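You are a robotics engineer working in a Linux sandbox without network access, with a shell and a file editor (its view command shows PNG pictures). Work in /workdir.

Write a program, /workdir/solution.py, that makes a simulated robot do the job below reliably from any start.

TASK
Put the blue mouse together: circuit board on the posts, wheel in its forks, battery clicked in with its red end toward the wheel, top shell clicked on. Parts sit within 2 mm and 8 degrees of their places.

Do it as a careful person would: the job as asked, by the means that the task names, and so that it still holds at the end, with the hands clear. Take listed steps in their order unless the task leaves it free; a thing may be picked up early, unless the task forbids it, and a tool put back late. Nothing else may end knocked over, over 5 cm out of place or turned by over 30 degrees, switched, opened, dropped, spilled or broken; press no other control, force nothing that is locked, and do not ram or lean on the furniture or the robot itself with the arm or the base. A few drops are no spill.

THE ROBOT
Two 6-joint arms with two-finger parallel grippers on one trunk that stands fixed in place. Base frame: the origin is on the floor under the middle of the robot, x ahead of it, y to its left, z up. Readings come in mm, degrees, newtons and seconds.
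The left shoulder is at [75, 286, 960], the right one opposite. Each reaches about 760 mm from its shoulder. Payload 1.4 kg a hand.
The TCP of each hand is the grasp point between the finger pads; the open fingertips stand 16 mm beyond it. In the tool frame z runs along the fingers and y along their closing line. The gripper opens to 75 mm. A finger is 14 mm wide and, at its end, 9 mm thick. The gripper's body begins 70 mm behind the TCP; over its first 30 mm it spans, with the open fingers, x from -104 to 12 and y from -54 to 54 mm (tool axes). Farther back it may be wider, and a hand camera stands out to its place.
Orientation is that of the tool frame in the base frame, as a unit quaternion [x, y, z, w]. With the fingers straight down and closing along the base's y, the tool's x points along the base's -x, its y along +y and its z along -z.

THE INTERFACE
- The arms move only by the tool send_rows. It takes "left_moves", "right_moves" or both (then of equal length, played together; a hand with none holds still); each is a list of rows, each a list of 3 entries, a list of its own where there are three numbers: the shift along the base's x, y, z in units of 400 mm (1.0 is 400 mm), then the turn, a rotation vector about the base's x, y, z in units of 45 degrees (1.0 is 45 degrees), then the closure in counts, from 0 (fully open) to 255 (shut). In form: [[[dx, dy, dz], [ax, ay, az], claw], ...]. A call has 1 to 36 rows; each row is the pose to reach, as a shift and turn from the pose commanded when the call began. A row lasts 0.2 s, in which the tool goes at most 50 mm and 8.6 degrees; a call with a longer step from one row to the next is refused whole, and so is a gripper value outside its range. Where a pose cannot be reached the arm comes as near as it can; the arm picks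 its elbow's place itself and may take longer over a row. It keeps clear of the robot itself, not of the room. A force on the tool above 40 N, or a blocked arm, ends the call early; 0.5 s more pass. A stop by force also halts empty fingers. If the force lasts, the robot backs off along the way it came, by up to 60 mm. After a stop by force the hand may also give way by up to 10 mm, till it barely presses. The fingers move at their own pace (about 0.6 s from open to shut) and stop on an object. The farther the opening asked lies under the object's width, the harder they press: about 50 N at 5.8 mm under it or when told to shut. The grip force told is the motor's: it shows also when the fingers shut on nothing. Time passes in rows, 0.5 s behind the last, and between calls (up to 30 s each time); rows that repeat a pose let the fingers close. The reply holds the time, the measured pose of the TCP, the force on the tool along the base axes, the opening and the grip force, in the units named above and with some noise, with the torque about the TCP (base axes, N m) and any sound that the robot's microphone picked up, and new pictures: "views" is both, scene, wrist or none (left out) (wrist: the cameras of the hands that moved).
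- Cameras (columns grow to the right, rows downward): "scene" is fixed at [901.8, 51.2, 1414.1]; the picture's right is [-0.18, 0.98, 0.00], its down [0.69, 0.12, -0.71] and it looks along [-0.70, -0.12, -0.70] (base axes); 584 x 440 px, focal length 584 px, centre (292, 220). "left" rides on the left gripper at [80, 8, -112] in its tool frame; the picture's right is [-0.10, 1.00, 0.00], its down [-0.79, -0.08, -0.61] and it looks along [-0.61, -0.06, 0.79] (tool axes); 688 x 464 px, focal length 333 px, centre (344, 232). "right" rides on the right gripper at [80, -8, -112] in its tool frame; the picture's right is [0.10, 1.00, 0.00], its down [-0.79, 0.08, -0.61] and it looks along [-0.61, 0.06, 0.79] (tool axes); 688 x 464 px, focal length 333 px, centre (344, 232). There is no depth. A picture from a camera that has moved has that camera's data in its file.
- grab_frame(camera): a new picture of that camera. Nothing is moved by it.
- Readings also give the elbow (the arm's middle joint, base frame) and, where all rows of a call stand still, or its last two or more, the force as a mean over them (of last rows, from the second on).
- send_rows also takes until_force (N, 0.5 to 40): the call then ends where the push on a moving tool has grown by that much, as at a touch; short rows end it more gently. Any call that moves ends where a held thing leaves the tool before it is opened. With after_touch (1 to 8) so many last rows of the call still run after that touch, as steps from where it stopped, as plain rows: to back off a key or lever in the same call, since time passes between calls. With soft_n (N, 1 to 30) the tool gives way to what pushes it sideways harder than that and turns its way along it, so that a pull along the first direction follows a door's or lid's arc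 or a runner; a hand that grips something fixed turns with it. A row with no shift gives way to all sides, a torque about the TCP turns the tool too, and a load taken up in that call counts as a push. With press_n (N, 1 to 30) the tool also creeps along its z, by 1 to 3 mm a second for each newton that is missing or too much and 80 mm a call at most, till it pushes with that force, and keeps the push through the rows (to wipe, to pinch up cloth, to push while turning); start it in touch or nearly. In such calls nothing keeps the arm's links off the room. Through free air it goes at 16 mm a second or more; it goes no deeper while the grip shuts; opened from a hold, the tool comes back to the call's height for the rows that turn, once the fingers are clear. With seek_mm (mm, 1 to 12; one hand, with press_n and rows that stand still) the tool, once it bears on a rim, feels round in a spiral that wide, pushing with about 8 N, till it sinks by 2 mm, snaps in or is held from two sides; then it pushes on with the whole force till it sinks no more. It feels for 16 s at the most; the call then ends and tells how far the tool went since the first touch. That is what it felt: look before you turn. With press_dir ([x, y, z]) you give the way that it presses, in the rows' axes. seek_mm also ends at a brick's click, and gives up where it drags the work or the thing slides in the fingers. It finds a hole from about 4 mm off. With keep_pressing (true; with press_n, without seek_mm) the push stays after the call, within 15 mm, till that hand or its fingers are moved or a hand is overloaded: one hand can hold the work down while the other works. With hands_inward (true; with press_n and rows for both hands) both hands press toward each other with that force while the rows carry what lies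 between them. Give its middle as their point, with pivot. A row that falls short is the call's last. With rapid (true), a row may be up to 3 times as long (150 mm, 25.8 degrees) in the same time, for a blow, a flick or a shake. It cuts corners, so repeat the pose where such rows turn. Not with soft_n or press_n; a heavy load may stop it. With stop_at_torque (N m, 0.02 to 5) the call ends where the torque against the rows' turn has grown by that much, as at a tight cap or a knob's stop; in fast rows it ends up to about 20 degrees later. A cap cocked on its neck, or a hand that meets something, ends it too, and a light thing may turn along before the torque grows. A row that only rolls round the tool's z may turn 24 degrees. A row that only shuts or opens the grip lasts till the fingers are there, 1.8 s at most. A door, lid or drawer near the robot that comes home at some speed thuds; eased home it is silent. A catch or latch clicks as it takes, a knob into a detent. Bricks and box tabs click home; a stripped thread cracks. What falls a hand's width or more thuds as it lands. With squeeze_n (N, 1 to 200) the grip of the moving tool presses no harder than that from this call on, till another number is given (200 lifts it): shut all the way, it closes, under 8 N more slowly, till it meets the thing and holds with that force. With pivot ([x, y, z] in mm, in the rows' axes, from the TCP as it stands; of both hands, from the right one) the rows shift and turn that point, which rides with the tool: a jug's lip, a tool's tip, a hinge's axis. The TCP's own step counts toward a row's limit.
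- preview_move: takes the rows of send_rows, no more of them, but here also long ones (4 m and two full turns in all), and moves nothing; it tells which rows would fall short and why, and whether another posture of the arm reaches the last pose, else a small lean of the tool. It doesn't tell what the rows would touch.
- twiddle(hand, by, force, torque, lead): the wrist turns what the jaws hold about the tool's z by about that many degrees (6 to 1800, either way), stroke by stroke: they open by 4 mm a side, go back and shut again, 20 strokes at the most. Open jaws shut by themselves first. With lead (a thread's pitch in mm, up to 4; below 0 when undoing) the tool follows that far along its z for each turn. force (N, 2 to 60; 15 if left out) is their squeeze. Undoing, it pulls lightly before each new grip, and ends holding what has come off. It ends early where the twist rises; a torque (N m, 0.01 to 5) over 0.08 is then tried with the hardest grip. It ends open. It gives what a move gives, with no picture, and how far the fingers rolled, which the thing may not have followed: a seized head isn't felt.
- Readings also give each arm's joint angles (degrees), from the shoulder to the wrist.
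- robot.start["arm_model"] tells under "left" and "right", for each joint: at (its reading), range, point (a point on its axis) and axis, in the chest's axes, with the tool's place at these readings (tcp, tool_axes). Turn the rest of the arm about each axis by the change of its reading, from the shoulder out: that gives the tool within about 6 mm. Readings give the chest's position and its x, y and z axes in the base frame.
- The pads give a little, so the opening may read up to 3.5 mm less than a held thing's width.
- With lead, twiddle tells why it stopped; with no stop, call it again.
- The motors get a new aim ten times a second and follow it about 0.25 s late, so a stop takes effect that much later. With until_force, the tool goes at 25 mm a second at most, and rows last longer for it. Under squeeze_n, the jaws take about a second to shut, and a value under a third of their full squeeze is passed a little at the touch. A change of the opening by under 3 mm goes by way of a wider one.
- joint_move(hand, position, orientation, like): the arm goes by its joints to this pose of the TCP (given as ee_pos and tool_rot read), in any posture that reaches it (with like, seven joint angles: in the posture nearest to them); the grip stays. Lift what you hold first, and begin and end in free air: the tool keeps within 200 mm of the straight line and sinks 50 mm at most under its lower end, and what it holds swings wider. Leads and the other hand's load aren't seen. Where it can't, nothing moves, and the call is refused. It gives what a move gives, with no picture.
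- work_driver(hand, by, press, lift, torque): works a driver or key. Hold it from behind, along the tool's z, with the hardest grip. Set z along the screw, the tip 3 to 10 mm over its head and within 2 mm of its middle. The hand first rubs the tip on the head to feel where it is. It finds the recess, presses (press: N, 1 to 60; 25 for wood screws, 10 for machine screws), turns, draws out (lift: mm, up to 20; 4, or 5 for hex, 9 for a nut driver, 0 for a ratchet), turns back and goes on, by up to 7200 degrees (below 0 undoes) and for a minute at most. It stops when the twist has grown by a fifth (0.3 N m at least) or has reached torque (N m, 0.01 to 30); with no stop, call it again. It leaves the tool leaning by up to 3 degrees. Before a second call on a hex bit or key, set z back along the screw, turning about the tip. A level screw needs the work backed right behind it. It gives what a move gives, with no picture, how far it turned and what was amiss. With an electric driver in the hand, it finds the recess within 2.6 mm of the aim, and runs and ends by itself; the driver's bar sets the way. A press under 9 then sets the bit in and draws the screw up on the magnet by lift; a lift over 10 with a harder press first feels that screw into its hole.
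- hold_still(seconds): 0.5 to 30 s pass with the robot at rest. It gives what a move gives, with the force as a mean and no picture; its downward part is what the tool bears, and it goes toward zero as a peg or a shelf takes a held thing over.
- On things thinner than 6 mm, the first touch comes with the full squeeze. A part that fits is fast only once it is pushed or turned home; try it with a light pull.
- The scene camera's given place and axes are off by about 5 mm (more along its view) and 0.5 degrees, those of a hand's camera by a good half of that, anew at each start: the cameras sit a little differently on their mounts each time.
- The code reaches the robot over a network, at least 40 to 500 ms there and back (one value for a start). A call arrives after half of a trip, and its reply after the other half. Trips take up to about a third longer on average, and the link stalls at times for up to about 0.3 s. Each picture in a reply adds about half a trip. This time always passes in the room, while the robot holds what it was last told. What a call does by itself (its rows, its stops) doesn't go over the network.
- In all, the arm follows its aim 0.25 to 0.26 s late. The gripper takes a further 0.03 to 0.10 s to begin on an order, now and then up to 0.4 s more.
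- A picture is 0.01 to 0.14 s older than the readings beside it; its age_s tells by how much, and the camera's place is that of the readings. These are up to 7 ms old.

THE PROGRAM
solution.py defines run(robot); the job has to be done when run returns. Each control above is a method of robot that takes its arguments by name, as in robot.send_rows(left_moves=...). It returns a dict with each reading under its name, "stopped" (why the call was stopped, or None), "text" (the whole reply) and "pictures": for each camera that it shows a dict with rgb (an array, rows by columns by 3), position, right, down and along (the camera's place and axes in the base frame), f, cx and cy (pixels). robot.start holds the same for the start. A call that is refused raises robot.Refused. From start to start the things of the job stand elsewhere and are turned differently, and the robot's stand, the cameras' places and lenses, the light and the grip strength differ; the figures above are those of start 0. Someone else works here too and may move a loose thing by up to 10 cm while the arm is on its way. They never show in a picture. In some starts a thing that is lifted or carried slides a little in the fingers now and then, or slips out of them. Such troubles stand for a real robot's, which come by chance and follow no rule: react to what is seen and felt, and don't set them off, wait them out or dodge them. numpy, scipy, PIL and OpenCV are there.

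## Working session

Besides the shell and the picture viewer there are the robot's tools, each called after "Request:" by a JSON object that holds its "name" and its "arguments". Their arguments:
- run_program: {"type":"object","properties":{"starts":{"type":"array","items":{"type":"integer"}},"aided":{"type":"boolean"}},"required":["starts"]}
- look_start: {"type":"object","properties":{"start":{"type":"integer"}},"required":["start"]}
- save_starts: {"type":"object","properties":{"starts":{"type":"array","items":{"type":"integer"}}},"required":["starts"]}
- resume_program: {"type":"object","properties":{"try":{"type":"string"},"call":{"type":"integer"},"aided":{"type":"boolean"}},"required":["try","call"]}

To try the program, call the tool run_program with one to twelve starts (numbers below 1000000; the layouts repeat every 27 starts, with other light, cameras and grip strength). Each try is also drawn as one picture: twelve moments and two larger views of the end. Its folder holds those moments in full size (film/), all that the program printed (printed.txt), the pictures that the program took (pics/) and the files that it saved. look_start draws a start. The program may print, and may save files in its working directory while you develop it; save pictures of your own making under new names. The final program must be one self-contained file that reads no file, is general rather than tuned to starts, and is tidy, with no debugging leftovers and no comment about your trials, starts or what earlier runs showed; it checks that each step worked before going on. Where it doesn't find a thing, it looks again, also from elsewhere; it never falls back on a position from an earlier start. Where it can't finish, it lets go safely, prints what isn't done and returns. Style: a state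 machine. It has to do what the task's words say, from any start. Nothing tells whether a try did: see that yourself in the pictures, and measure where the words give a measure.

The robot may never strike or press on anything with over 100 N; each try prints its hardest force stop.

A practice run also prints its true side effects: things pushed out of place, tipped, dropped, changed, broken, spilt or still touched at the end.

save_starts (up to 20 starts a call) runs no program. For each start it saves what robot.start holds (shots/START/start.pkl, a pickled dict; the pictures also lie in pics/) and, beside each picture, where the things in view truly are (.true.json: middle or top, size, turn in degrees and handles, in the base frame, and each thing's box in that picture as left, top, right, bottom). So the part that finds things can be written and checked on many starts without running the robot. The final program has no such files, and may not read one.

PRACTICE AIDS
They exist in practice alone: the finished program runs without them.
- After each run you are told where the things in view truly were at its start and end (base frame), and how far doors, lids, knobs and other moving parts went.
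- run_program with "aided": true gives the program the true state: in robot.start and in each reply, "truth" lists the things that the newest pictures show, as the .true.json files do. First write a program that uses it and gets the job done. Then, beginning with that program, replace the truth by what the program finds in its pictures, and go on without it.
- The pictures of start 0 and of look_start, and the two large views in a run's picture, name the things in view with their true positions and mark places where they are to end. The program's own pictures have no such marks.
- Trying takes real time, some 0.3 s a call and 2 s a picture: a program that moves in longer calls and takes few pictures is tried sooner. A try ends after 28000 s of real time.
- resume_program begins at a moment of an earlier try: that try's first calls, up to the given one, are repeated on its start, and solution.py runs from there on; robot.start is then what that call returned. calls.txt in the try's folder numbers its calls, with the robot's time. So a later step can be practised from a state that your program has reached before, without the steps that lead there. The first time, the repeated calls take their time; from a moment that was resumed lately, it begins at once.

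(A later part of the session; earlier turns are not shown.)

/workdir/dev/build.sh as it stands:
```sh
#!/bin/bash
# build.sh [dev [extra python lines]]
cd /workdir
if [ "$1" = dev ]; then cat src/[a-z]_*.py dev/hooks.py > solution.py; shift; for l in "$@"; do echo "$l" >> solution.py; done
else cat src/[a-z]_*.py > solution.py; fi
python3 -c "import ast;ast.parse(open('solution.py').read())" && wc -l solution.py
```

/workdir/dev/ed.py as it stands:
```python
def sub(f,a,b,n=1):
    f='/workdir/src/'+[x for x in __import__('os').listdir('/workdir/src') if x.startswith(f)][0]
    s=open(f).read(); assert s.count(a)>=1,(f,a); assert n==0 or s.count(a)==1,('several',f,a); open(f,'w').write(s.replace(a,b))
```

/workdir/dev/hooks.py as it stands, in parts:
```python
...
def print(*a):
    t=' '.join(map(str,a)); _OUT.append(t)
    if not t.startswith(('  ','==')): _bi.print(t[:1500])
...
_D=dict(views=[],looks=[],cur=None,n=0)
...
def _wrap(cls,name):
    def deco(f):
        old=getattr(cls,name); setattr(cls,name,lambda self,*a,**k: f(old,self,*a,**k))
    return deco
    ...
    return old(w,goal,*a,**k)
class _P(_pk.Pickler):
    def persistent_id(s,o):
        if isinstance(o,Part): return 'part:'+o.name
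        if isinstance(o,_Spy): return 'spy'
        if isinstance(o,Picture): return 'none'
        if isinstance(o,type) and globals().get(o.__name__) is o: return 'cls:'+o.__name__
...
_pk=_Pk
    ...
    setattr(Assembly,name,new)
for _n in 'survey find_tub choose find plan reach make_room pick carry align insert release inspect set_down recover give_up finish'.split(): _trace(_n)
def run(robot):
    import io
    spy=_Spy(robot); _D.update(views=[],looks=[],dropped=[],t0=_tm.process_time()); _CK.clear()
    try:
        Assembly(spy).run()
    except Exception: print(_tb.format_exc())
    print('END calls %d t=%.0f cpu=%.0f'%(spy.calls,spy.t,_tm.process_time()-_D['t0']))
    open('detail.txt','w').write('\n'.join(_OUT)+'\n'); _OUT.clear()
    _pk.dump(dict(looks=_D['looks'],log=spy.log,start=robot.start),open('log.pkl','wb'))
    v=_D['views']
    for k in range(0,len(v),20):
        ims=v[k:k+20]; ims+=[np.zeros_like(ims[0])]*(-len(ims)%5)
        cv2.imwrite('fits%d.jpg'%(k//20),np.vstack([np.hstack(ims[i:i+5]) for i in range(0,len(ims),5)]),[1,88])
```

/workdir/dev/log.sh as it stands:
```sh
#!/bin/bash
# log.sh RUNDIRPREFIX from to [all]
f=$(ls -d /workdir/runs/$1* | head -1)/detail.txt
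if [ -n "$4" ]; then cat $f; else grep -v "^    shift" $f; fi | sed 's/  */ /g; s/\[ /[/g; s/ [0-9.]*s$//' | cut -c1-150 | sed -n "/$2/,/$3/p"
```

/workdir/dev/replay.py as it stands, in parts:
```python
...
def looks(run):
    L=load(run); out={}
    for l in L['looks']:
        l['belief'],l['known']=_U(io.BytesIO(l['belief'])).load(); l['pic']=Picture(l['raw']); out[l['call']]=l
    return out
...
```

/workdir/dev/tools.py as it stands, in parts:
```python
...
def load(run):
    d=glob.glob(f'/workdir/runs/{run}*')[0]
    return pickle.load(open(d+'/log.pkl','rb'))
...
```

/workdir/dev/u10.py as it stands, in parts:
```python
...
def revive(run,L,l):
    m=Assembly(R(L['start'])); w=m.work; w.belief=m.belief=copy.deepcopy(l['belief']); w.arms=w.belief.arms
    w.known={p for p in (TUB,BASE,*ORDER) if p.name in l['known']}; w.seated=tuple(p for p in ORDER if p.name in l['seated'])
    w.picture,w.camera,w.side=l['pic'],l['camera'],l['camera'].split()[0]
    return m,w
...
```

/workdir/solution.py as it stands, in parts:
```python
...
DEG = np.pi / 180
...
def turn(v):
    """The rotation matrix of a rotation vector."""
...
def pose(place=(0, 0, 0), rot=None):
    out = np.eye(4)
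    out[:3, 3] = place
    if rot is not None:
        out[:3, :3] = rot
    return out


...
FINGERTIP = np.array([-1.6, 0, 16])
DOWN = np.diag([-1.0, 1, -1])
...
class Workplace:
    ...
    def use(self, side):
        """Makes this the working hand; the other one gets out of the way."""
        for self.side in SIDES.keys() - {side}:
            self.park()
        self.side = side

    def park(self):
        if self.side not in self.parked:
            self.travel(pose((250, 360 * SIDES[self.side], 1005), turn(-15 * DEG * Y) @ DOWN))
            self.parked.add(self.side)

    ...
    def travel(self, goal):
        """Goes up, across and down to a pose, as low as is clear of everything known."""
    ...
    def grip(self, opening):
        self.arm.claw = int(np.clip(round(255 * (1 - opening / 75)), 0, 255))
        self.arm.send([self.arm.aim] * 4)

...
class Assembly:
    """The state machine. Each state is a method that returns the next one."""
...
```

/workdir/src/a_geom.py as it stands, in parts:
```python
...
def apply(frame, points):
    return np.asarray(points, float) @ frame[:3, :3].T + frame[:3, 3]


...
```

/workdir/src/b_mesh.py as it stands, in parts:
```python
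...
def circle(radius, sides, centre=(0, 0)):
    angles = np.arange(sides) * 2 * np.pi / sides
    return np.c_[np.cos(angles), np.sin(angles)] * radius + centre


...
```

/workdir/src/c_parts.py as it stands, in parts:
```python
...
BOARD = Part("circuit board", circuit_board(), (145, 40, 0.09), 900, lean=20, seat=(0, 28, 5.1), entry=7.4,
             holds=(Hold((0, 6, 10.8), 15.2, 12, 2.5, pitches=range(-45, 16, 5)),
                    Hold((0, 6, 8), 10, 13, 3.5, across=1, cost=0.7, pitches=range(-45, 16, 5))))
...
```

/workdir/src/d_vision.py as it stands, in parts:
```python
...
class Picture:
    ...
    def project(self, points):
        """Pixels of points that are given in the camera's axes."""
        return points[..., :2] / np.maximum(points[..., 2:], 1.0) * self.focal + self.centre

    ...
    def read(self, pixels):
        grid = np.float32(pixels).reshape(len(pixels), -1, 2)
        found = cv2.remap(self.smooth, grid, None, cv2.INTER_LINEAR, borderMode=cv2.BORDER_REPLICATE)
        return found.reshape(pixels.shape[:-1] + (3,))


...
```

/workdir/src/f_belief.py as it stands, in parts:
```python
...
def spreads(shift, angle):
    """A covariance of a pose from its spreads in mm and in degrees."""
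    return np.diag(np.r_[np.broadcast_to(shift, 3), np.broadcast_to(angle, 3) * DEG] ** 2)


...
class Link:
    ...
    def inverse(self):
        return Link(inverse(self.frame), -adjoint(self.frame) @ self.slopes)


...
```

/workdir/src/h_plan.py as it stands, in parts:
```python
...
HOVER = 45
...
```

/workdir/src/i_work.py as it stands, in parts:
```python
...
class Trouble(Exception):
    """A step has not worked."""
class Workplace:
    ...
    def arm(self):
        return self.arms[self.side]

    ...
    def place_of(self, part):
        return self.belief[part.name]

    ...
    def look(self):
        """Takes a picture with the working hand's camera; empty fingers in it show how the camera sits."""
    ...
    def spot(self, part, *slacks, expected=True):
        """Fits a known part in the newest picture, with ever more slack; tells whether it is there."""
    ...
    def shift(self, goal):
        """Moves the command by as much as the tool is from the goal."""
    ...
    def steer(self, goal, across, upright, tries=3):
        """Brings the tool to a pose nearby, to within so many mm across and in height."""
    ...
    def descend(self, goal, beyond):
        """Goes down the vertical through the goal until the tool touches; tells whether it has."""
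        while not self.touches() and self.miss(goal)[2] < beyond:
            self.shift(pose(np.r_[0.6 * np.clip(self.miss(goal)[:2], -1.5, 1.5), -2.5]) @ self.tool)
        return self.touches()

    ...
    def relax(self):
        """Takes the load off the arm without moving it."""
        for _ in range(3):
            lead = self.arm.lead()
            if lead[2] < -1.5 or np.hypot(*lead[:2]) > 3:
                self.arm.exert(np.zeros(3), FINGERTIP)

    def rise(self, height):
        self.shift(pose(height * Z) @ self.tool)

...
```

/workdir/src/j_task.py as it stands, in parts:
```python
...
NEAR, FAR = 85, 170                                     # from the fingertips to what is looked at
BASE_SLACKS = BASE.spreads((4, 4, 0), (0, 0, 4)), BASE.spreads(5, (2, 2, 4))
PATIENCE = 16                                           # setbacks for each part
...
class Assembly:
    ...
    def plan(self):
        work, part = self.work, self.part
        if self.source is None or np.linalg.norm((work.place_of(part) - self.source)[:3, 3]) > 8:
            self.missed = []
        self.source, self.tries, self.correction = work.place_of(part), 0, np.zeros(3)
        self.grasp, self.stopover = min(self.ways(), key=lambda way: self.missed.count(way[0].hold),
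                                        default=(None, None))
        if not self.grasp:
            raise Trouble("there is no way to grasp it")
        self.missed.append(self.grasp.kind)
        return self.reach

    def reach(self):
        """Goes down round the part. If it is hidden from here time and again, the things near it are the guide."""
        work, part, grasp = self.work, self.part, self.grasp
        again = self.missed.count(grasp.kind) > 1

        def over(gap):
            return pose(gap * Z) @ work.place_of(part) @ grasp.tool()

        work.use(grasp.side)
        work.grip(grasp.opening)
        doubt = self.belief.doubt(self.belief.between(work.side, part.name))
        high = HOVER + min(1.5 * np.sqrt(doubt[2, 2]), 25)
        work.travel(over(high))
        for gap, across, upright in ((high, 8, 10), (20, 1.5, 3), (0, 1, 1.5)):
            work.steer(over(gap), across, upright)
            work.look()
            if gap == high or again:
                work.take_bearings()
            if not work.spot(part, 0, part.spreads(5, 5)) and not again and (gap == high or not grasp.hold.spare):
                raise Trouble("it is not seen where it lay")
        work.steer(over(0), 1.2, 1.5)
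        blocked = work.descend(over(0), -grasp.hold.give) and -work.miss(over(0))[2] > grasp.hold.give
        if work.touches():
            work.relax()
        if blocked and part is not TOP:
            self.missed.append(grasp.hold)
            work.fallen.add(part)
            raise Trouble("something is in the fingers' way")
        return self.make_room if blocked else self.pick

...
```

View /workdir/view/beam.png

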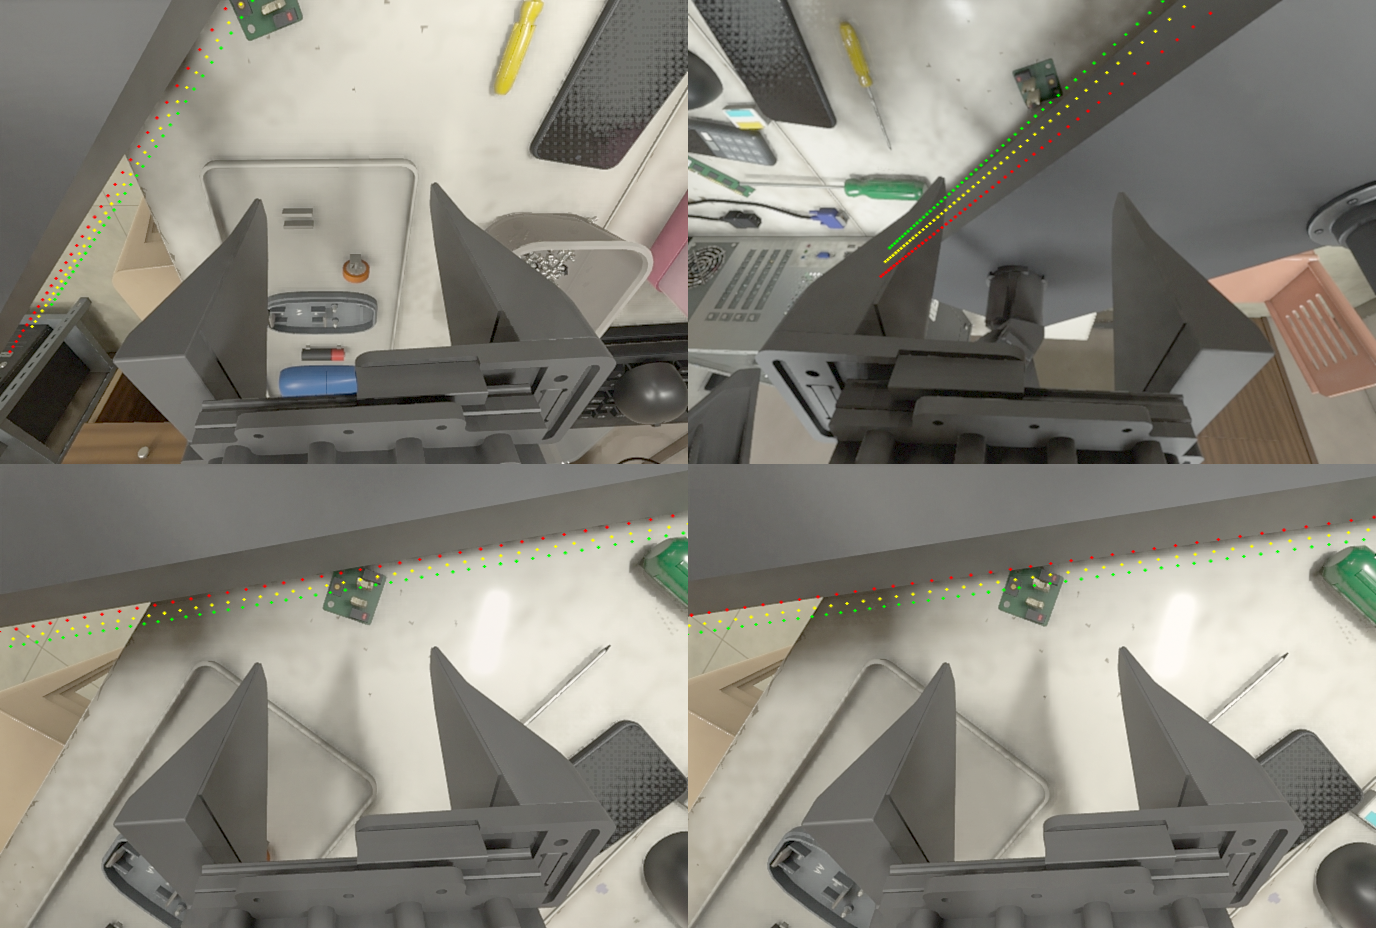

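```bash
cd /workdir/dev; cat > w9.py <<'EOF'
from u10 import *
import cv2
from scipy.ndimage import map_coordinates, maximum_filter
def fit(run,cs=None):
    L=load(run); LL=looks(run)
    xs=np.arange(140,180,.5); zs=np.arange(790,875,.5); S=np.zeros((len(xs),len(zs))); N=0
    views=[]
    for c in cs or LL:
        m,w=revive(run,L,LL[c]); views.append((w.picture,w.belief[w.camera]))
    views+= [(w.overview,w.belief['scene camera'])]*3
    ys=np.arange(-380,380,6.)
    for pic,cam in views:
        g=cv2.GaussianBlur(np.log(pic.rgb.mean(2)+8.),(0,0),1.2); gx=cv2.Sobel(g,-1,1,0); gy=cv2.Sobel(g,-1,0,1)
        X_,Z_,Y_=np.meshgrid(xs,zs,ys,indexing='ij'); P=apply(inverse(cam),np.stack([X_,Y_,Z_],-1))
        u=pic.project(P); ok=(P[...,2]>30)&(u[...,0]>2)&(u[...,0]<g.shape[1]-3)&(u[...,1]>2)&(u[...,1]<(g.shape[0]-3 if pic is w.overview else 190))
        d=np.gradient(u,axis=2); d/=np.linalg.norm(d,axis=-1,keepdims=True)
        v=map_coordinates(gx,[u[...,1],u[...,0]],order=1)*-d[...,1]+map_coordinates(gy,[u[...,1],u[...,0]],order=1)*d[...,0]
        s=np.abs((np.clip(v,-.3,.3)*ok).sum(2))/np.maximum(ok.sum(2),15); S+=s
    pk=(maximum_filter(S,9)==S); idx=sorted(zip(*np.nonzero(pk)),key=lambda i:-S[i])[:5]
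    print(run,[(xs[i],zs[j],round(S[i,j],2)) for i,j in idx])
fit('043_start348',[17,20,23,25,27,30,32])
fit('042_start318',list(looks('042_start318'))[3:14])
EOF
python3 w9.py; python3 - <<'EOF'
import pickle
s=pickle.load(open('/workdir/runs/043_start348/log.pkl','rb'))['start']
print({k:v for k,v in s.items() if k not in('pictures',)})
EOF
```

```text
043_start348 [(np.float64(159.0), np.float64(790.0), np.float64(2.03)), (np.float64(159.5), np.float64(867.0), np.float64(1.91)), (np.float64(159.5), np.float64(796.0), np.float64(1.69)), (np.float64(161.0), np.float64(800.5), np.float64(1.66)), (np.float64(161.5), np.float64(809.5), np.float64(1.63))]
042_start318 [(np.float64(167.0), np.float64(790.0), np.float64(1.51)), (np.float64(169.5), np.float64(802.5), np.float64(1.48)), (np.float64(170.0), np.float64(805.0), np.float64(1.48)), (np.float64(168.5), np.float64(797.5), np.float64(1.48)), (np.float64(177.0), np.float64(835.0), np.float64(1.42))]
{'stopped': None, 'text': 'time_s: 0.0\nleft_ee_pos: [316.8, 103.6, 977.3]\nleft_tool_rot: [0.002, 1.0, -0.002, 0.0]\nleft_contact_force: [0.5, 0.0, -0.3]\nleft_ft_torque: [-0.01, 0.0, 0.01]\nleft_opening: 75.2\nleft_grasp_force: 0.0\nleft_joint angles: [33.1, 19.2, 0.0, 82.7, 78.0, 89.8, 32.9]\nleft_elbow: [149.6, 239.8, 1208.8]\nright_ee_pos: [297.6, -151.9, 1006.6]\nright_tool_rot: [0.001, 1.0, 0.002, -0.001]\nright_contact_force: [-0.4, -0.4, -0.1]\nright_ft_torque: [-0.03, 0.01, 0.02]\nright_opening: 75.0\nright_grasp_force: 0.1\nright_joint angles: [27.6, 10.4, 0.0, 87.3, 82.4, 89.8, 27.7]\nright_elbow: [123.5, -267.7, 1219.1]\nchest position: [0.2, 0.0, 960.1]\nchest axes: [[1.0, 0.0, 0.0], [0.0, 1.0, 0.0], [0.0, 0.0, 1.0]]', 'time_s': 0.0, 'left_ee_pos': [316.8, 103.6, 977.3], 'left_tool_rot': [0.002, 1.0, -0.002, 0.0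], 'left_contact_force': [0.5, 0.0, -0.3], 'left_ft_torque': [-0.01, 0.0, 0.01], 'left_opening': 75.2, 'left_grasp_force': 0.0, 'left_joint angles': [33.1, 19.2, 0.0, 82.7, 78.0, 89.8, 32.9], 'left_elbow': [149.6, 239.8, 1208.8], 'right_ee_pos': [297.6, -151.9, 1006.6], 'right_tool_rot': [0.001, 1.0, 0.002, -0.001], 'right_contact_force': [-0.4, -0.4, -0.1], 'right_ft_torque': [-0.03, 0.01, 0.02], 'right_opening': 75.0, 'right_grasp_force': 0.1, 'right_joint angles': [27.6, 10.4, 0.0, 87.3, 82.4, 89.8, 27.7], 'right_elbow': [123.5, -267.7, 1219.1], 'chest position': [0.2, 0.0, 960.1], 'chest axes': [[1.0, 0.0, 0.0], [0.0, 1.0, 0.0], [0.0, 0.0, 1.0]], 'arm_model': {'left': {'at': [33.07, 19.17, 0.0, 82.72, 77.96, 89.8, 32.88], 'range': [[-148.0, 173.0], [-88.0, 118.0], [0.0, 0.0], [2.0, 175.0], [-88.0, 88.0], [2.0, 178.0], [-118.0, 118.0]], 'point': [[60.0, 300.0, -40.9], [76.7, 289.1, 0.0], [76.7, 289.1, 0.0], [149.4, 241.8, 249.4], [360.7, 104.2, 257.6], [394.0, 82.6, 183.7], [360.9, 104.0, 148.3]], 'axis': [[0.0, 0.0, -1.0], [0.5456, 0.838, 0.0], [0.0, 0.0, 0.0], [0.5456, 0.838, 0.0], [0.5456, 0.838, 0.0], [0.838, -0.5456, 0.0026], [-0.0003, 0.0043, 1.0]], 'slides': [False, False, False, False, False, False, False], 'tcp': [316.9, 103.6, 17.3], 'tool_axes': [[-1.0, 0.0033, -0.0003], [0.0033, 1.0, -0.0043], [0.0003, -0.0043, -1.0]]}, 'right': {'at': [27.59, 10.39, 0.0, 87.25, 82.4, 89.77, 27.68], 'range': [[-148.0, 173.0], [-88.0, 118.0], [0.0, 0.0], [2.0, 175.0], [-88.0, 88.0], [2.0, 178.0], [-118.0, 118.0]], 'point': [[60.0, -300.0, -40.9], [77.7, -290.7, 0.0], [77.7, -290.7, 0.0], [119.9, -268.7, 259.7], [342.2, -152.5, 286.6], [377.2, -134.2, 212.5], [342.1, -152.4, 177.3]], 'axis': [[0.0, 0.0, 1.0], [-0.4632, 0.8863, 0.0], [0.0, 0.0, 0.0], [-0.4632, 0.8863, 0.0], [-0.4632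, 0.8863, 0.0], [-0.8863, -0.4632, 0.0008], [-0.0026, 0.0032, -1.0]], 'slides': [False, False, False, False, False, False, False], 'tcp': [297.7, -151.9, 46.4], 'tool_axes': [[-1.0, 0.0016, 0.0026], [0.0016, 1.0, 0.0032], [-0.0026, 0.0032, -1.0]]}}}
```

```bash
cd /workdir/dev; cat > w9.py <<'EOF'
from u10 import *
import cv2
from scipy.ndimage import map_coordinates, maximum_filter1d
def rays(pic,cam,yr,name):
    c=cam[:3,3]; a0=np.arctan2(835-c[2],160-c[0]); D=np.hypot(835-c[2],160-c[0]); span=np.arctan(70/D)
    A=np.linspace(a0-span,a0+span,281); ys=np.arange(*yr,3.)
    A_,Y_=np.meshgrid(A,ys,indexing='ij'); P=apply(inverse(cam),np.stack([c[0]+D*np.cos(A_),Y_,c[2]+D*np.sin(A_)],-1))
    u=pic.project(P); g=np.log(pic.rgb.mean(2)+8.)
    im=map_coordinates(g,[u[...,1],u[...,0]],order=1,cval=np.nan)
    prof=np.nanmedian(im,1); d=np.abs(np.gradient(cv2.GaussianBlur(np.nan_to_num(prof)[:,None],(0,0),2)[:,0]))
    pk=[i for i in np.nonzero(maximum_filter1d(d,15)==d)[0] if d[i]>0.006]
    print(name,'cam',c.round(),' '.join('[z@160=%.0f x@830=%.0f g%.3f]'%(c[2]+(160-c[0])*np.tan(A[i]),c[0]+(830-c[2])/np.tan(A[i]),d[i]) for i in pk))
run='043_start348'; L=load(run); LL=looks(run)
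for c,yr in ((17,(90,130)),(20,(60,160)),(23,(120,300)),(25,(100,200)),(30,(100,200))):
    m,w=revive(run,L,LL[c]); rays(w.picture,w.belief[w.camera],yr,c)
import json
from PIL import Image
for f in ('022',):
    pass
rays(w.overview,w.belief['scene camera'],(-350,-200),'scene'); rays(w.overview,w.belief['scene camera'],(250,380),'scene')
im=cv2.imread('../runs/043_start348/pics/000_scene.png'); 
im=cv2.resize((255*(im/255.)**.5).astype(np.uint8),None,fx=2.2,fy=2.2,interpolation=cv2.INTER_CUBIC); cam=w.belief['scene camera']
for z,col in ((860,(0,0,255)),(810,(0,255,0))):
    pts=np.array([(160,y,z) for y in np.arange(-420,421,12.)]+[(x,-420,z) for x in np.arange(-50,160,10)]); 
    for u in w.overview.project(apply(inverse(cam),pts)): cv2.circle(im,tuple(np.round(((u+.5)*2.2-.5)*8).astype(int)),8,col,-1,cv2.LINE_AA,3)
cv2.imwrite('../view/beam.png',im[:760])
EOF
python3 w9.py 2>&1 | grep -v Warn
```

```text
  prof=np.nanmedian(im,1); d=np.abs(np.gradient(cv2.GaussianBlur(np.nan_to_num(prof)[:,None],(0,0),2)[:,0]))
17 cam [192. 196. 989.] [z@160=931 x@830=103 g0.822] [z@160=868 x@830=150 g0.083] [z@160=788 x@830=167 g0.069] [z@160=117 x@830=187 g0.012] [z@160=-25688 x@830=192 g0.007] [z@160=2115 x@830=197 g0.013] [z@160=1309 x@830=208 g0.012] [z@160=1230 x@830=214 g0.012]
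20 cam [ 277.   23. 1030.] [z@160=868 x@830=132 g0.093] [z@160=809 x@830=171 g0.014] [z@160=786 x@830=181 g0.048] [z@160=758 x@830=191 g0.016] [z@160=693 x@830=208 g0.033] [z@160=634 x@830=218 g0.013]
23 cam [ 203.  159. 1003.] [z@160=925 x@830=107 g0.796] [z@160=888 x@830=138 g0.007] [z@160=872 x@830=146 g0.065] [z@160=801 x@830=166 g0.101]
25 cam [ 190.  236. 1073.] [z@160=862 x@830=155 g0.007] [z@160=800 x@830=163 g0.048] [z@160=547 x@830=176 g0.010] [z@160=-3508 x@830=189 g0.015]
30 cam [ 156.  186. 1080.] [z@160=764 x@830=159 g0.112] [z@160=1039 x@830=182 g0.012] [z@160=1053 x@830=196 g0.006]
scene cam [ 997. -541. 1597.] [z@160=910 x@830=63 g0.006] [z@160=894 x@830=83 g0.007] [z@160=862 x@830=123 g0.177] [z@160=800 x@830=192 g0.394]
scene cam [ 997. -541. 1597.] [z@160=919 x@830=50 g0.013] [z@160=874 x@830=109 g0.079] [z@160=864 x@830=122 g0.091] [z@160=854 x@830=133 g0.034] [z@160=846 x@830=142 g0.074] [z@160=830 x@830=160 g0.028] [z@160=814 x@830=177 g0.040] [z@160=798 x@830=193 g0.061] [z@160=791 x@830=201 g0.023] [z@160=781 x@830=211 g0.046] [z@160=766 x@830=224 g0.077] [z@160=742 x@830=246 g0.045]
```

View /workdir/view/beam.png

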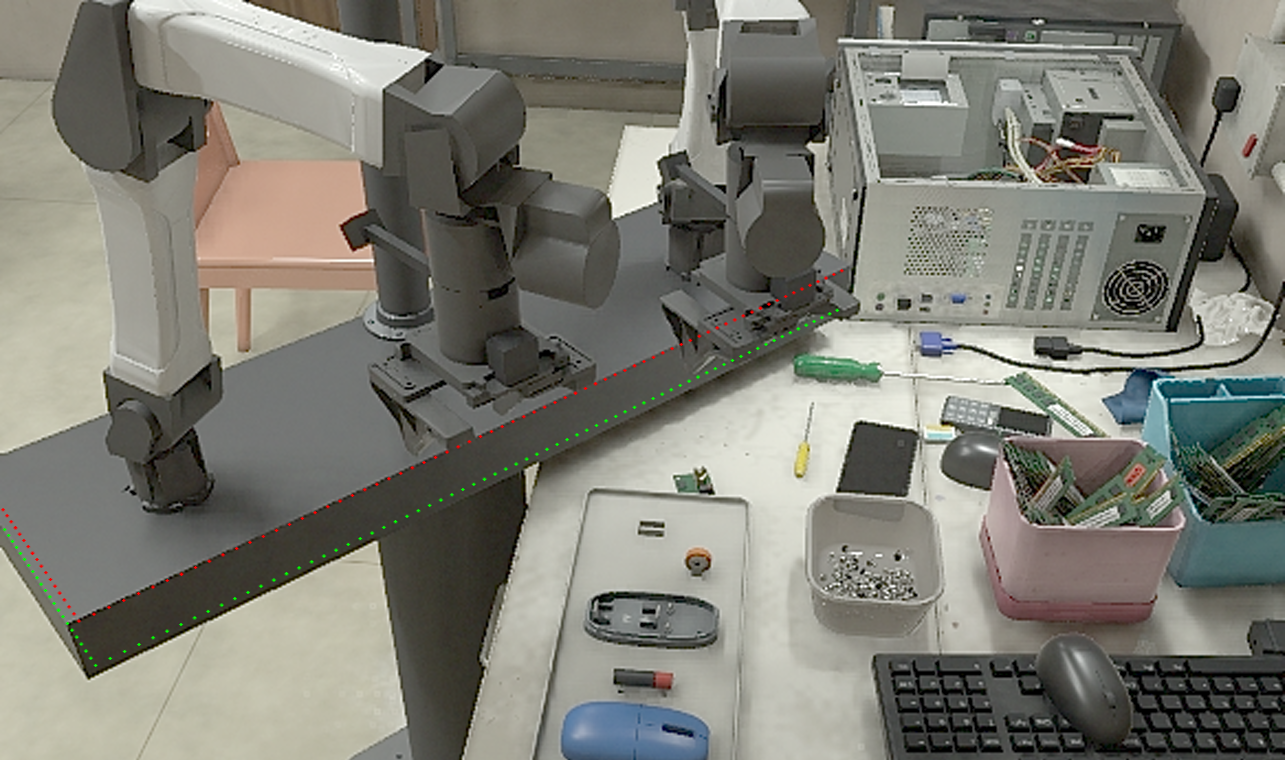

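```bash
cd /workdir; cat src/[a-z]_*.py > solution.py; cat >> solution.py <<'EOF'


def run(robot):
    m = Assembly(robot); w = m.work; w.use("left")
    for pitch, yaw, opening in ((0, 0, 60), (15, 0, 60), (15, 27, 27), (15, -45, 27)):
        for y in (154, 240):
            rot = turn(yaw * DEG * Z) @ DOWN @ turn(pitch * DEG * Y)
            g = pose((250, y, 815), rot) @ pose(-FINGERTIP)
            w.grip(opening); w.travel(g)
            a = w.arm; tip = apply(a.aim, FINGERTIP)
            for z in (768, 812):
                xs = np.arange(205, 134, -2.5)
                rows = [[[0, 0, (z - tip[2]) / 400], [0, 0, 0], a.claw], [[(215 - tip[0]) / 400, 0, (z - tip[2]) / 400], [0, 0, 0], a.claw]]
                rows += [[[(x - tip[0]) / 400, 0, (z - tip[2]) / 400], [0, 0, 0], a.claw] for x in xs]
                r = robot.preview_move(left_moves=rows)
                print(pitch, yaw, y, z, r["text"][:330].replace("\n", " / "))
    w.park()
EOF
```

```text
(no output)
```

Request:
{"name": "run_program", "arguments": {"starts": [24]}}

```text
start 24: the program ran to its end; ended at 40 s after 34 calls; force stops 0; side effects: none; picture: runs/044_start24/film.png
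truly, at the start (base frame, mm): mouse circuit board middle [253.0, 133.0, 769.0], turned -29.0 degrees; orange scroll wheel middle [350.0, 53.0, 777.0], turned -45.0 degrees; mouse battery middle [425.0, -72.0, 771.0], turned -45.0 degrees; blue top shell middle [470.0, -117.0, 778.0], turned -45.0 degrees; yellow screwdriver middle [271.0, 269.0, 766.0], turned 129.0 degrees; 6 mm case screw middle [426.0, 167.0, 767.0], turned 163.0 degrees; 6 mm case screw middle [432.0, 152.0, 767.0], turned -123.0 degrees; 6 mm case screw middle [433.0, 162.0, 768.0], turned 48.0 degrees; 6 mm case screw middle [436.0, 145.0, 767.0], turned 129.0 degrees; 8 mm case screw middle [446.0, 144.0, 772.0], turned 153.0 degrees; 6 mm case screw middle [431.0, 177.0, 767.0], turned 51.0 degrees; 8 mm case screw middle [445.0, 133.0, 768.0], turned 166.0 degrees; 8 mm case screw middle [456.0, 140.0, 773.0], turned -108.0 degrees; 6 mm case screw middle [442.0, 139.0, 768.0], turned -98.0 degrees; 6 mm case screw middle [445.0, 150.0, 767.0], turned -33.0 degrees; screw tub middle [464.0, 156.0, 787.0], turned -45.0 degrees
truly, at the end (base frame, mm): mouse circuit board middle [253.0, 133.0, 769.0], turned -29.0 degrees; orange scroll wheel middle [350.0, 53.0, 777.0], turned -45.0 degrees; mouse battery middle [425.0, -72.0, 771.0], turned -45.0 degrees; blue top shell middle [470.0, -117.0, 778.0], turned -45.0 degrees; green screwdriver middle [262.0, 421.0, 771.0], turned 43.0 degrees; eraser middle [354.0, 379.0, 764.0], turned -43.0 degrees; keyboard receiver middle [180.0, 512.0, 789.0], turned 138.0 degrees; yellow screwdriver middle [271.0, 269.0, 766.0], turned 129.0 degrees; smartphone middle [351.0, 289.0, 764.0], turned -55.0 degrees; monitor plug middle [243.0, 500.0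, 767.0], turned 34.0 degrees; keypad phone middle [376.0, 443.0, 766.0], turned -58.0 degrees; wired mouse middle [426.0, 381.0, 779.0], turned -57.0 degrees; memory stick middle [503.0, 309.0, 823.0], turned -130.0 degrees; memory stick middle [397.0, 516.0, 762.0], turned -101.0 degrees; memory stick middle [518.0, 325.0, 817.0], turned -124.0 degrees; memory stick middle [515.0, 311.0, 820.0], turned 51.0 degrees
es; no clear posture reaches the last pose from here)
15 0 240 768 left hand would fall short: row 20, 21, 22, 23, 24, 25, 26, 27, 28, 29, 30, 31 (row 20: the arm would meet the robot's body; short by 5.0 mm and 0.0 degrees; no clear posture reaches the last pose from here)
15 0 240 812 left hand would fall short: row 18, 19, 20, 21, 22, 23, 24, 25, 26, 27, 28, 29, 30, 31 (row 18: the arm would meet the robot's body; short by 5.0 mm and 0.0 degrees; no clear posture reaches the last pose from here)
15 27 154 768 left hand would fall short: row 15, 16, 17, 18, 19, 20, 21, 22, 23, 24, 25, 26, 27, 28, 29, 30, 31 (row 15: the arm would meet the robot's body; short by 4.0 mm and 0.0 degrees; no clear posture reaches the last pose from here)
15 27 154 812 left hand would fall short: row 14, 15, 16, 17, 18, 19, 20, 21, 22, 23, 24, 25, 26, 27, 28, 29, 30, 31 (row 14: the arm would meet the robot's body; short by 3.0 mm and 0.0 degrees; no clear posture reaches the last pose from here)
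15 27 240 768 left hand would fall short: row 15, 16, 17, 18, 19, 20, 21, 22, 23, 24, 25, 26, 27, 28, 29, 30, 31 (row 15: the arm would meet the robot's body; short by 4.0 mm and 0.0 degrees; no clear posture reaches the last pose from here)
15 27 240 812 left hand would fall short: row 14, 15, 16, 17, 18, 19, 20, 21, 22, 23, 24, 25, 26, 27, 28, 29, 30, 31 (row 14: the arm would meet the robot's body; short by 3.0 mm and 0.0 degrees; no clear posture reaches the last pose from here)
15 -45 154 768 left hand would fall short: row 12, 13, 14, 15, 16, 17, 18, 19, 20, 21, 22, 23, 24, 25, 26, 27, 28, 29, 30, 31 (row 12: the arm would meet the robot's body; short by 5.0 mm and 0.0 degrees; no clear posture reaches the last pose from here)
15 -45 154 812 left hand would fall short: row 12, 13, 14, 15, 16, 17, 18, 19, 20, 21, 22, 23, 24, 25, 26, 27, 28, 29, 30, 31 (row 12: the arm would meet the robot's body; short by 4.0 mm and 0.0 degrees; no clear posture reaches the last pose from here)
15 -45 240 768 left hand would fall short: row 12, 13, 14, 15, 16, 17, 18, 19, 20, 21, 22, 23, 24, 25, 26, 27, 28, 29, 30, 31 (row 12: the arm would meet the robot's body; short by 5.0 mm and 0.0 degrees; no clear posture reaches the last pose from here)
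15 -45 240 812 left hand would fall short: row 12, 13, 14, 15, 16, 17, 18, 19, 20, 21, 22, 23, 24, 25, 26, 27, 28, 29, 30, 31 (row 12: the arm would meet the robot's body; short by 4.0 mm and 0.0 degrees; no clear posture reaches the last pose from here)
```

```bash
cd /workdir; sed -E 's/left hand would fall short: row ([0-9]+),.*\(row [0-9]+: (.*)degrees.*/first \1 \2/' runs/044_start24/printed.txt | awk '{print $0, " -> last good x =", 205-2.5*($6-4)}'; grep -n "def gripper" -A32 src/c_parts.py; grep -n "def circuit_board" -A28 src/c_parts.py
```

```text
0 0 154 768 first 18 the arm would meet the robot's body; short by 6.0 mm and 0.0   -> last good x = 170
0 0 154 812 first 18 the arm would meet the robot's body; short by 6.0 mm and 0.0   -> last good x = 170
0 0 240 768 first 12 the arm would meet the robot's body; short by 5.0 mm and 0.0   -> last good x = 185
0 0 240 812 first 3 the arm would meet the robot's body; short by 8.0 mm and 0.0   -> last good x = 207.5
15 0 154 768 first 20 the arm would meet the robot's body; short by 5.0 mm and 0.0   -> last good x = 165
15 0 154 812 first 18 the arm would meet the robot's body; short by 4.0 mm and 0.0   -> last good x = 170
15 0 240 768 first 20 the arm would meet the robot's body; short by 5.0 mm and 0.0   -> last good x = 165
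15 0 240 812 first 18 the arm would meet the robot's body; short by 5.0 mm and 0.0   -> last good x = 170
15 27 154 768 first 15 the arm would meet the robot's body; short by 4.0 mm and 0.0   -> last good x = 177.5
15 27 154 812 first 14 the arm would meet the robot's body; short by 3.0 mm and 0.0   -> last good x = 180
15 27 240 768 first 15 the arm would meet the robot's body; short by 4.0 mm and 0.0   -> last good x = 177.5
15 27 240 812 first 14 the arm would meet the robot's body; short by 3.0 mm and 0.0   -> last good x = 180
15 -45 154 768 first 12 the arm would meet the robot's body; short by 5.0 mm and 0.0   -> last good x = 185
15 -45 154 812 first 12 the arm would meet the robot's body; short by 4.0 mm and 0.0   -> last good x = 185
15 -45 240 768 first 12 the arm would meet the robot's body; short by 5.0 mm and 0.0   -> last good x = 185
15 -45 240 812 first 12 the arm would meet the robot's body; short by 4.0 mm and 0.0   -> last good x = 185
108:def gripper(opening):
109-    model = Model()
110-    for side in (-1, 1):
111-        model.loft([np.array([(x, side * (opening / 2 + y), z)
112-                              for x, y in ((front, gap), (front, thick), (back, thin), (back, gap))])
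113-                    for z, front, back, thick, thin, gap in FINGER], BLACK)
114-    model.box((-100, 10), (-54, 54), (-100, -68), BLACK)
115-    return model.finish(clarity=0.82, exact=model.points[:, 2] > -50)
116-
117-
118-@dataclasses.dataclass(eq=False)
119-class Hold:
120-    """A place on a part for the fingertips."""
121-    point: tuple
122-    width: float            # between the pads
123-    room: float             # the fingers open this much wider
124-    give: float             # they may stop this much higher
125-    across: int = 0         # the part's axis along which they close
126-    cost: float = 0
127-    pitches: tuple = range(-45, 11, 5)                  # degrees by which the fingers' backs may be lowered
128-    leans: tuple = (0, -4, 4, -8, 8, -13, 13)           # and by which they may lean to a side
129-    spare: bool = False     # round the part's middle: good only for moving it to where another hold can be had
130-
131-
132-@dataclasses.dataclass(eq=False)
133-class Part:
134-    name: str
135-    model: Model
136-    hue: tuple = None       # middle, spread (degrees) and least saturation of its colour
137-    area: float = 0         # of that colour, seen from above
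138-    patch: tuple = None     # the middle of that colour
139-    rest: float = 0         # height of its origin over the bench when it lies there
140-    lean: float = 3         # degrees by which it may lean as it lies
36:def circuit_board():
37-    model = Model()
38-    holes = [circle(2.18, 12, (side * 12, -13))[::-1] for side in (-1, 1)]
39-    model.plate([rounded((-17.5, 17.5), (-18, 18), 2.1), *holes], (0, 1.6), GREEN)
40-    model.box((-5.5, 5.5), (-16, -8), (1.6, 4.05), BLACK)
41-    model.lathe((0, -12, 0), Z, [(1.5, 4.05), (1.5, 4.25)], GOLD, 12)
42-    for side in (-1, 1):
43-        model.box((side * 10.3, side * 16.25), (2.6, 15.4), (1.6, 8), BLACK)
44-        model.box((side * 11.75, side * 14.8), (11.25, 12.8), (8, 8.95), RED)
45-        model.box((side * 4.2, side * 7.6), (1, 11.05), (1.6, 13.9), CREAM)
46-        for end in (-1, 1):
47-            model.loft([at_height(np.multiply([(x, y), (7.6, y), (7.6, 5.05), (x, 5.05)], (side, end)) + (0, 6), z)
48-                        for x, y, z in ((4.2, 1.8, 12.9), (4.2, 1.8, 15.8), (5.55, 3.8, 18.4))], CREAM)
49-    return model.finish(clarity=0.65, likeness=0.73, size_doubt=0.004)
50-
51-
52-def scroll_wheel():
53-    model = Model()
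54-    model.lathe((0, 0, 0), X, [(11.85, -3.4), (11.85, 3.4)], ORANGE, 28)
55-    for side in (-1, 1):
56-        model.lathe((0, 0, 0), X, [(8.7, side * 3.42), (7.2, side * 4.1)], PALE)
57-        model.lathe((0, 0, 0), X, [(1.4, side * 4.1), (1.4, side * 8.7)], STEEL, 10)
58-    return model.finish(clarity=0.85, likeness=0.96, size_doubt=0.015, exact=np.abs(model.points[:, 0]) < 8)
59-
60-
61-def battery_cell():
62-    model = Model()
63-    model.lathe((0, 0, 0), Y, [(5.7, -25), (6.77, -24.9), (6.77, 10.1), (6.77, 24), (2.6, 24), (2.6, 25.4)],
64-                [STEEL, BLACK, BLACK, RED, RED, STEEL, STEEL], 24)
```

```bash
cd /workdir/dev; cat > /tmp/x.py <<'EOF'
from ed import sub
sub('j', '''                                        default=(None, None))
        if not self.grasp:
''', '''                                        default=(None, None))
        if self.source[0, 3] < BY_THE_BEAM + 45 and (not self.grasp or len(self.missed) > 1):
            return self.pull_out
        if not self.grasp:
''')
sub('j', '''    def reach(self):
''', '''    def pull_out(self):
        """Pinches a part that lies under the edge of the robot's own beam, and slides it into the open."""
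        work, part = self.work, self.part

        def astride(out, gap):
            x, y, _ = apply(work.place_of(part), part.centre)
            return pose((max(x, nearest) + out, y, work.level + gap), DOWN @ turn(17 * DEG * Y)) @ pose(-FINGERTIP)

        self.grasp, nearest = None, BY_THE_BEAM
        work.use("left" if self.source[1, 3] > 0 else "right")
        work.grip(66)
        work.travel(astride(35, HOVER))
        work.look()
        work.spot(part, 0, part.spreads(5, 5))
        nearest += max(apply(work.tool, FINGERTIP)[0] - apply(work.arm.aim, FINGERTIP)[0], 0)
        work.steer(astride(8, 22), 3, 3)
        work.descend(astride(0, 0), 12)
        work.relax()
        work.grip(0)
        work.shift(pose((50, 0, 2)) @ work.tool)
        work.grip(66)
        raise Trouble("it lay too close to the robot")

    def reach(self):
''')
sub('j', '''BASE_SLACKS = ''', '''BY_THE_BEAM = 168                                       # the least x to which the fingertips can go at the bench
BASE_SLACKS = ''')
EOF
PYTHONPATH=. python3 /tmp/x.py; sed -i 's/find plan reach/find plan pull_out reach/' hooks.py; cd /workdir; dev/build.sh dev
```

```text
2078 solution.py
```

Request:
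{"name": "run_program", "arguments": {"starts": [348]}}

```text
start 348: the program ran to its end; ended at 291 s after 179 calls; force stops 0; side effects: none; picture: runs/045_start348/film.png
truly, at the start (base frame, mm): mouse circuit board middle [253.0, 133.0, 769.0], turned -29.0 degrees; orange scroll wheel middle [350.0, 53.0, 777.0], turned -45.0 degrees; mouse battery middle [425.0, -72.0, 771.0], turned -45.0 degrees; blue top shell middle [470.0, -117.0, 778.0], turned -45.0 degrees; 6 mm case screw middle [432.0, 152.0, 767.0], turned -123.0 degrees; 6 mm case screw middle [426.0, 167.0, 767.0], turned 163.0 degrees; 6 mm case screw middle [436.0, 145.0, 767.0], turned 129.0 degrees; 8 mm case screw middle [446.0, 144.0, 772.0], turned 153.0 degrees; 6 mm case screw middle [433.0, 162.0, 768.0], turned 48.0 degrees; 8 mm case screw middle [456.0, 140.0, 773.0], turned -108.0 degrees; 6 mm case screw middle [431.0, 177.0, 767.0], turned 51.0 degrees; 6 mm case screw middle [445.0, 150.0, 767.0], turned -33.0 degrees; 6 mm case screw middle [439.0, 164.0, 767.0], turned 2.0 degrees; mouse bottom shell middle [375.0, -21.0, 772.0], turned -45.0 degrees; screw tub middle [464.0, 156.0, 787.0], turned -45.0 degrees; 6 mm case screw middle [452.0, 156.0, 767.0], turned 164.0 degrees
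truly, at the end (base frame, mm): mouse circuit board middle [392.0, -3.0, 779.0], turned -45.0 degrees; orange scroll wheel middle [396.0, 1.0, 785.0], turned -45.0 degrees; mouse battery middle [356.0, -39.0, 774.0], turned -45.0 degrees; blue top shell middle [372.0, -23.0, 786.0], turned -45.0 degrees; green screwdriver middle [262.0, 421.0, 771.0], turned 43.0 degrees; eraser middle [354.0, 379.0, 764.0], turned -43.0 degrees; yellow screwdriver middle [271.0, 269.0, 766.0], turned 129.0 degrees; smartphone middle [351.0, 289.0, 764.0], turned -55.0 degrees; monitor plug middle [243.0, 500.0, 767.0], turned 34.0 degrees; keypad phone middle [376.0, 443.0, 766.0], turned -58.0 degrees; wired mouse middle [426.0, 381.0, 779.0], turned -57.0 degrees; memory stick middle [503.0, 309.0, 823.0], turned -130.0 degrees; memory stick middle [397.0, 516.0, 762.0], turned -101.0 degrees; memory stick middle [518.0, 325.0, 817.0], turned -124.0 degrees; memory stick middle [515.0, 311.0, 820.0], turned 51.0 degrees; memory stick middle [525.0, 333.0, 814.0], turned -124.0 degrees
truly, parts that move: bench drawer slides from 0 (shut) to 300 (open) mm: 0 at the start, 0 to 0 on the way, 0 at the end
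The mouse is put together.
END calls 179 t=291 cpu=24
```

```bash
cd /workdir; dev/log.sh 045_start348 'find circuit' '== carry' | head -40; echo; dev/log.sh 043_start318 'find circuit' '== carry' | grep -E "==|circuit" | head
```

```text
== find circuit board #5 t=10 cpu=3
 travel #6 left [257.1 121.3 874.2] miss [-1.1 -1.6 1. ] q [40. 13. 114. 52. 88. 3.] F [0.8 -1. -0.2]
 look #7 left camera fingers *1.01 s0.4 d0.1 n261
 recognise circuit board [246. 137.4 773.2] 0.94 n357 [251.3 134.5 756.6]
 circuit board ok *0.97 s1.7 d8.9 n377 [-194.6 -1.3 -8.2 -0.1 0.3 15.9]
 tub of screws ok *0.48 s2.5 d6.6 n365 [460.5 158.1 758.5]
 recognise wheel [349.4 55. 777. ] 0.70 n74 [348.7 56.1 773.4]
 wheel ok *0.70 s0.3 d1.4 n74 [-72.4 3.3 -7.6 0.3 -0.4 -0.1]
== plan circuit board #7 t=15 cpu=5
== reach circuit board #7 t=15 cpu=5 ('left', (0, 6, 10.8), 0, False, -1, 0, 0, '')
 grip #8 27.2 -> 26.6 0.1 F [0.3 -0.5 -0.4]
 travel #9 left [252.7 139.4 830.1] miss [0.3 0.4 0.3] q [29. 7. 134. 40. 88. 94.] F [1.4 -1. -0.2]
 look #10 left camera fingers *0.87 s1.0 d0.5 n251
 tub of screws ok *0.48 s4.4 d7.9 n408 [458.2 162. 763.1]
 circuit board ok *0.96 s2.3 d1.8 n406 [-197. -3.1 -13.1 -0.2 0.3 15.8]
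 look #12 left camera fingers *0.89 s1.0 d0.5 n249
 circuit board ok *0.99 s0.9 d0.4 n453 [-197. -3. -13.3 -0.2 0.1 15.6]
 look #16 left camera fingers *0.78 s0.7 d0.3 n249
 circuit board ok *0.93 s0.8 d0.7 n472 [-196.9 -3. -13.1 -0.2 0.2 15.6]
== pick circuit board #16 t=31 cpu=6
 grip #17 0.0 -> 13.8 52.3 F [-0.2 -0.1 0.3]
 look #19 left camera
 circuit board ok *1.00 s0.6 d0.7 n401 [-199.9 -4.6 20.3 -0.3 0.3 15.5]
== carry circuit board #19 t=35 cpu=6

== find circuit board #5 t=9 cpu=5
 recognise circuit board [263. 170.8 773.2] 1.07 n340 [270.4 168.4 759.8]
 circuit board ok *1.08 s2.2 d12.3 n339 [-210.3 -72.1 -9.8 -0.1 0.3 -20.2]
== plan circuit board #7 t=15 cpu=6
== reach circuit board #7 t=15 cpu=6 ('left', (0, 6, 10.8), 0, False, -1, 0, 0, '')
 circuit board ok *1.11 s1.1 d1.0 n404 [-211.6 -71. -9.6 -0.2 0.3 -19.9]
 circuit board ok *1.08 s1.4 d1.1 n425 [-211.6 -71. -9.7 -0.3 0.2 -19.9]
 circuit board ok *1.02 s0.8 d0.5 n430 [-211.6 -71. -9.8 -0.4 0.2 -20. ]
== pick circuit board #15 t=27 cpu=7
 circuit board ok *1.06 s0.3 d0.3 n387 [-214.9 -70.8 20.7 -0.5 0.2 -20. ]
```

```bash
cd /workdir; python3 - <<'EOF'
s=open('dev/hooks.py').read()
new='''BURY=None
@_wrap(Assembly,'plan')
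def _(old,m):
    w=m.work
    if BURY is None or _D.get('buried') or m.part is not BOARD: return old(m)
    _D['buried']=True
    rng=np.random.default_rng(int(abs(w.robot.start['left_ee_pos'][0])*10)); tx=rng.uniform(*BURY); dy=rng.uniform(0,60); yaw=rng.uniform(-40,40)
    def at(x,y,z,yaw=0): return pose((x,y,w.level+z),turn(yaw*DEG*Z)@DOWN@turn(17*DEG*Y))@pose(-FINGERTIP)
    w.use('left'); w.grip(62); x,y,_z=apply(w.place_of(BOARD),BOARD.centre); w.travel(at(x,y,45,yaw)); w.look(); w.spot(BOARD,0,BOARD.spreads(5,5))
    x,y,_z=apply(w.place_of(BOARD),BOARD.centre); w.steer(at(x,y,18,yaw),2,3); w.descend(at(x,y,0,yaw),12); w.relax(); w.grip(0); w.rise(18)
    w.steer(at(200,y+dy,18),3,3); w.steer(at(200,y+dy,2),3,3); w.steer(at(max(tx,174),y+dy,1),2,3,2); w.grip(62)
    w.shift(pose((45,0,8))@w.tool)
    if tx<174: w.grip(0); w.steer(at(215,y+dy,6),2,2); w.steer(at(max(tx+16,172),y+dy,6),2,3,2); w.shift(pose((30,0,3))@w.tool)
    w.rise(40); print('BURIED at about %.0f %.0f'%(tx,y+dy))
    return m.find
class _P(_pk.Pickler):'''
s=s.replace('class _P(_pk.Pickler):',new,1).replace("dropped=[],","dropped=[],buried=False,")
open('dev/hooks.py','w').write(s)
EOF
dev/build.sh dev "BURY=(152,185)"
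```

```text
2094 solution.py
```

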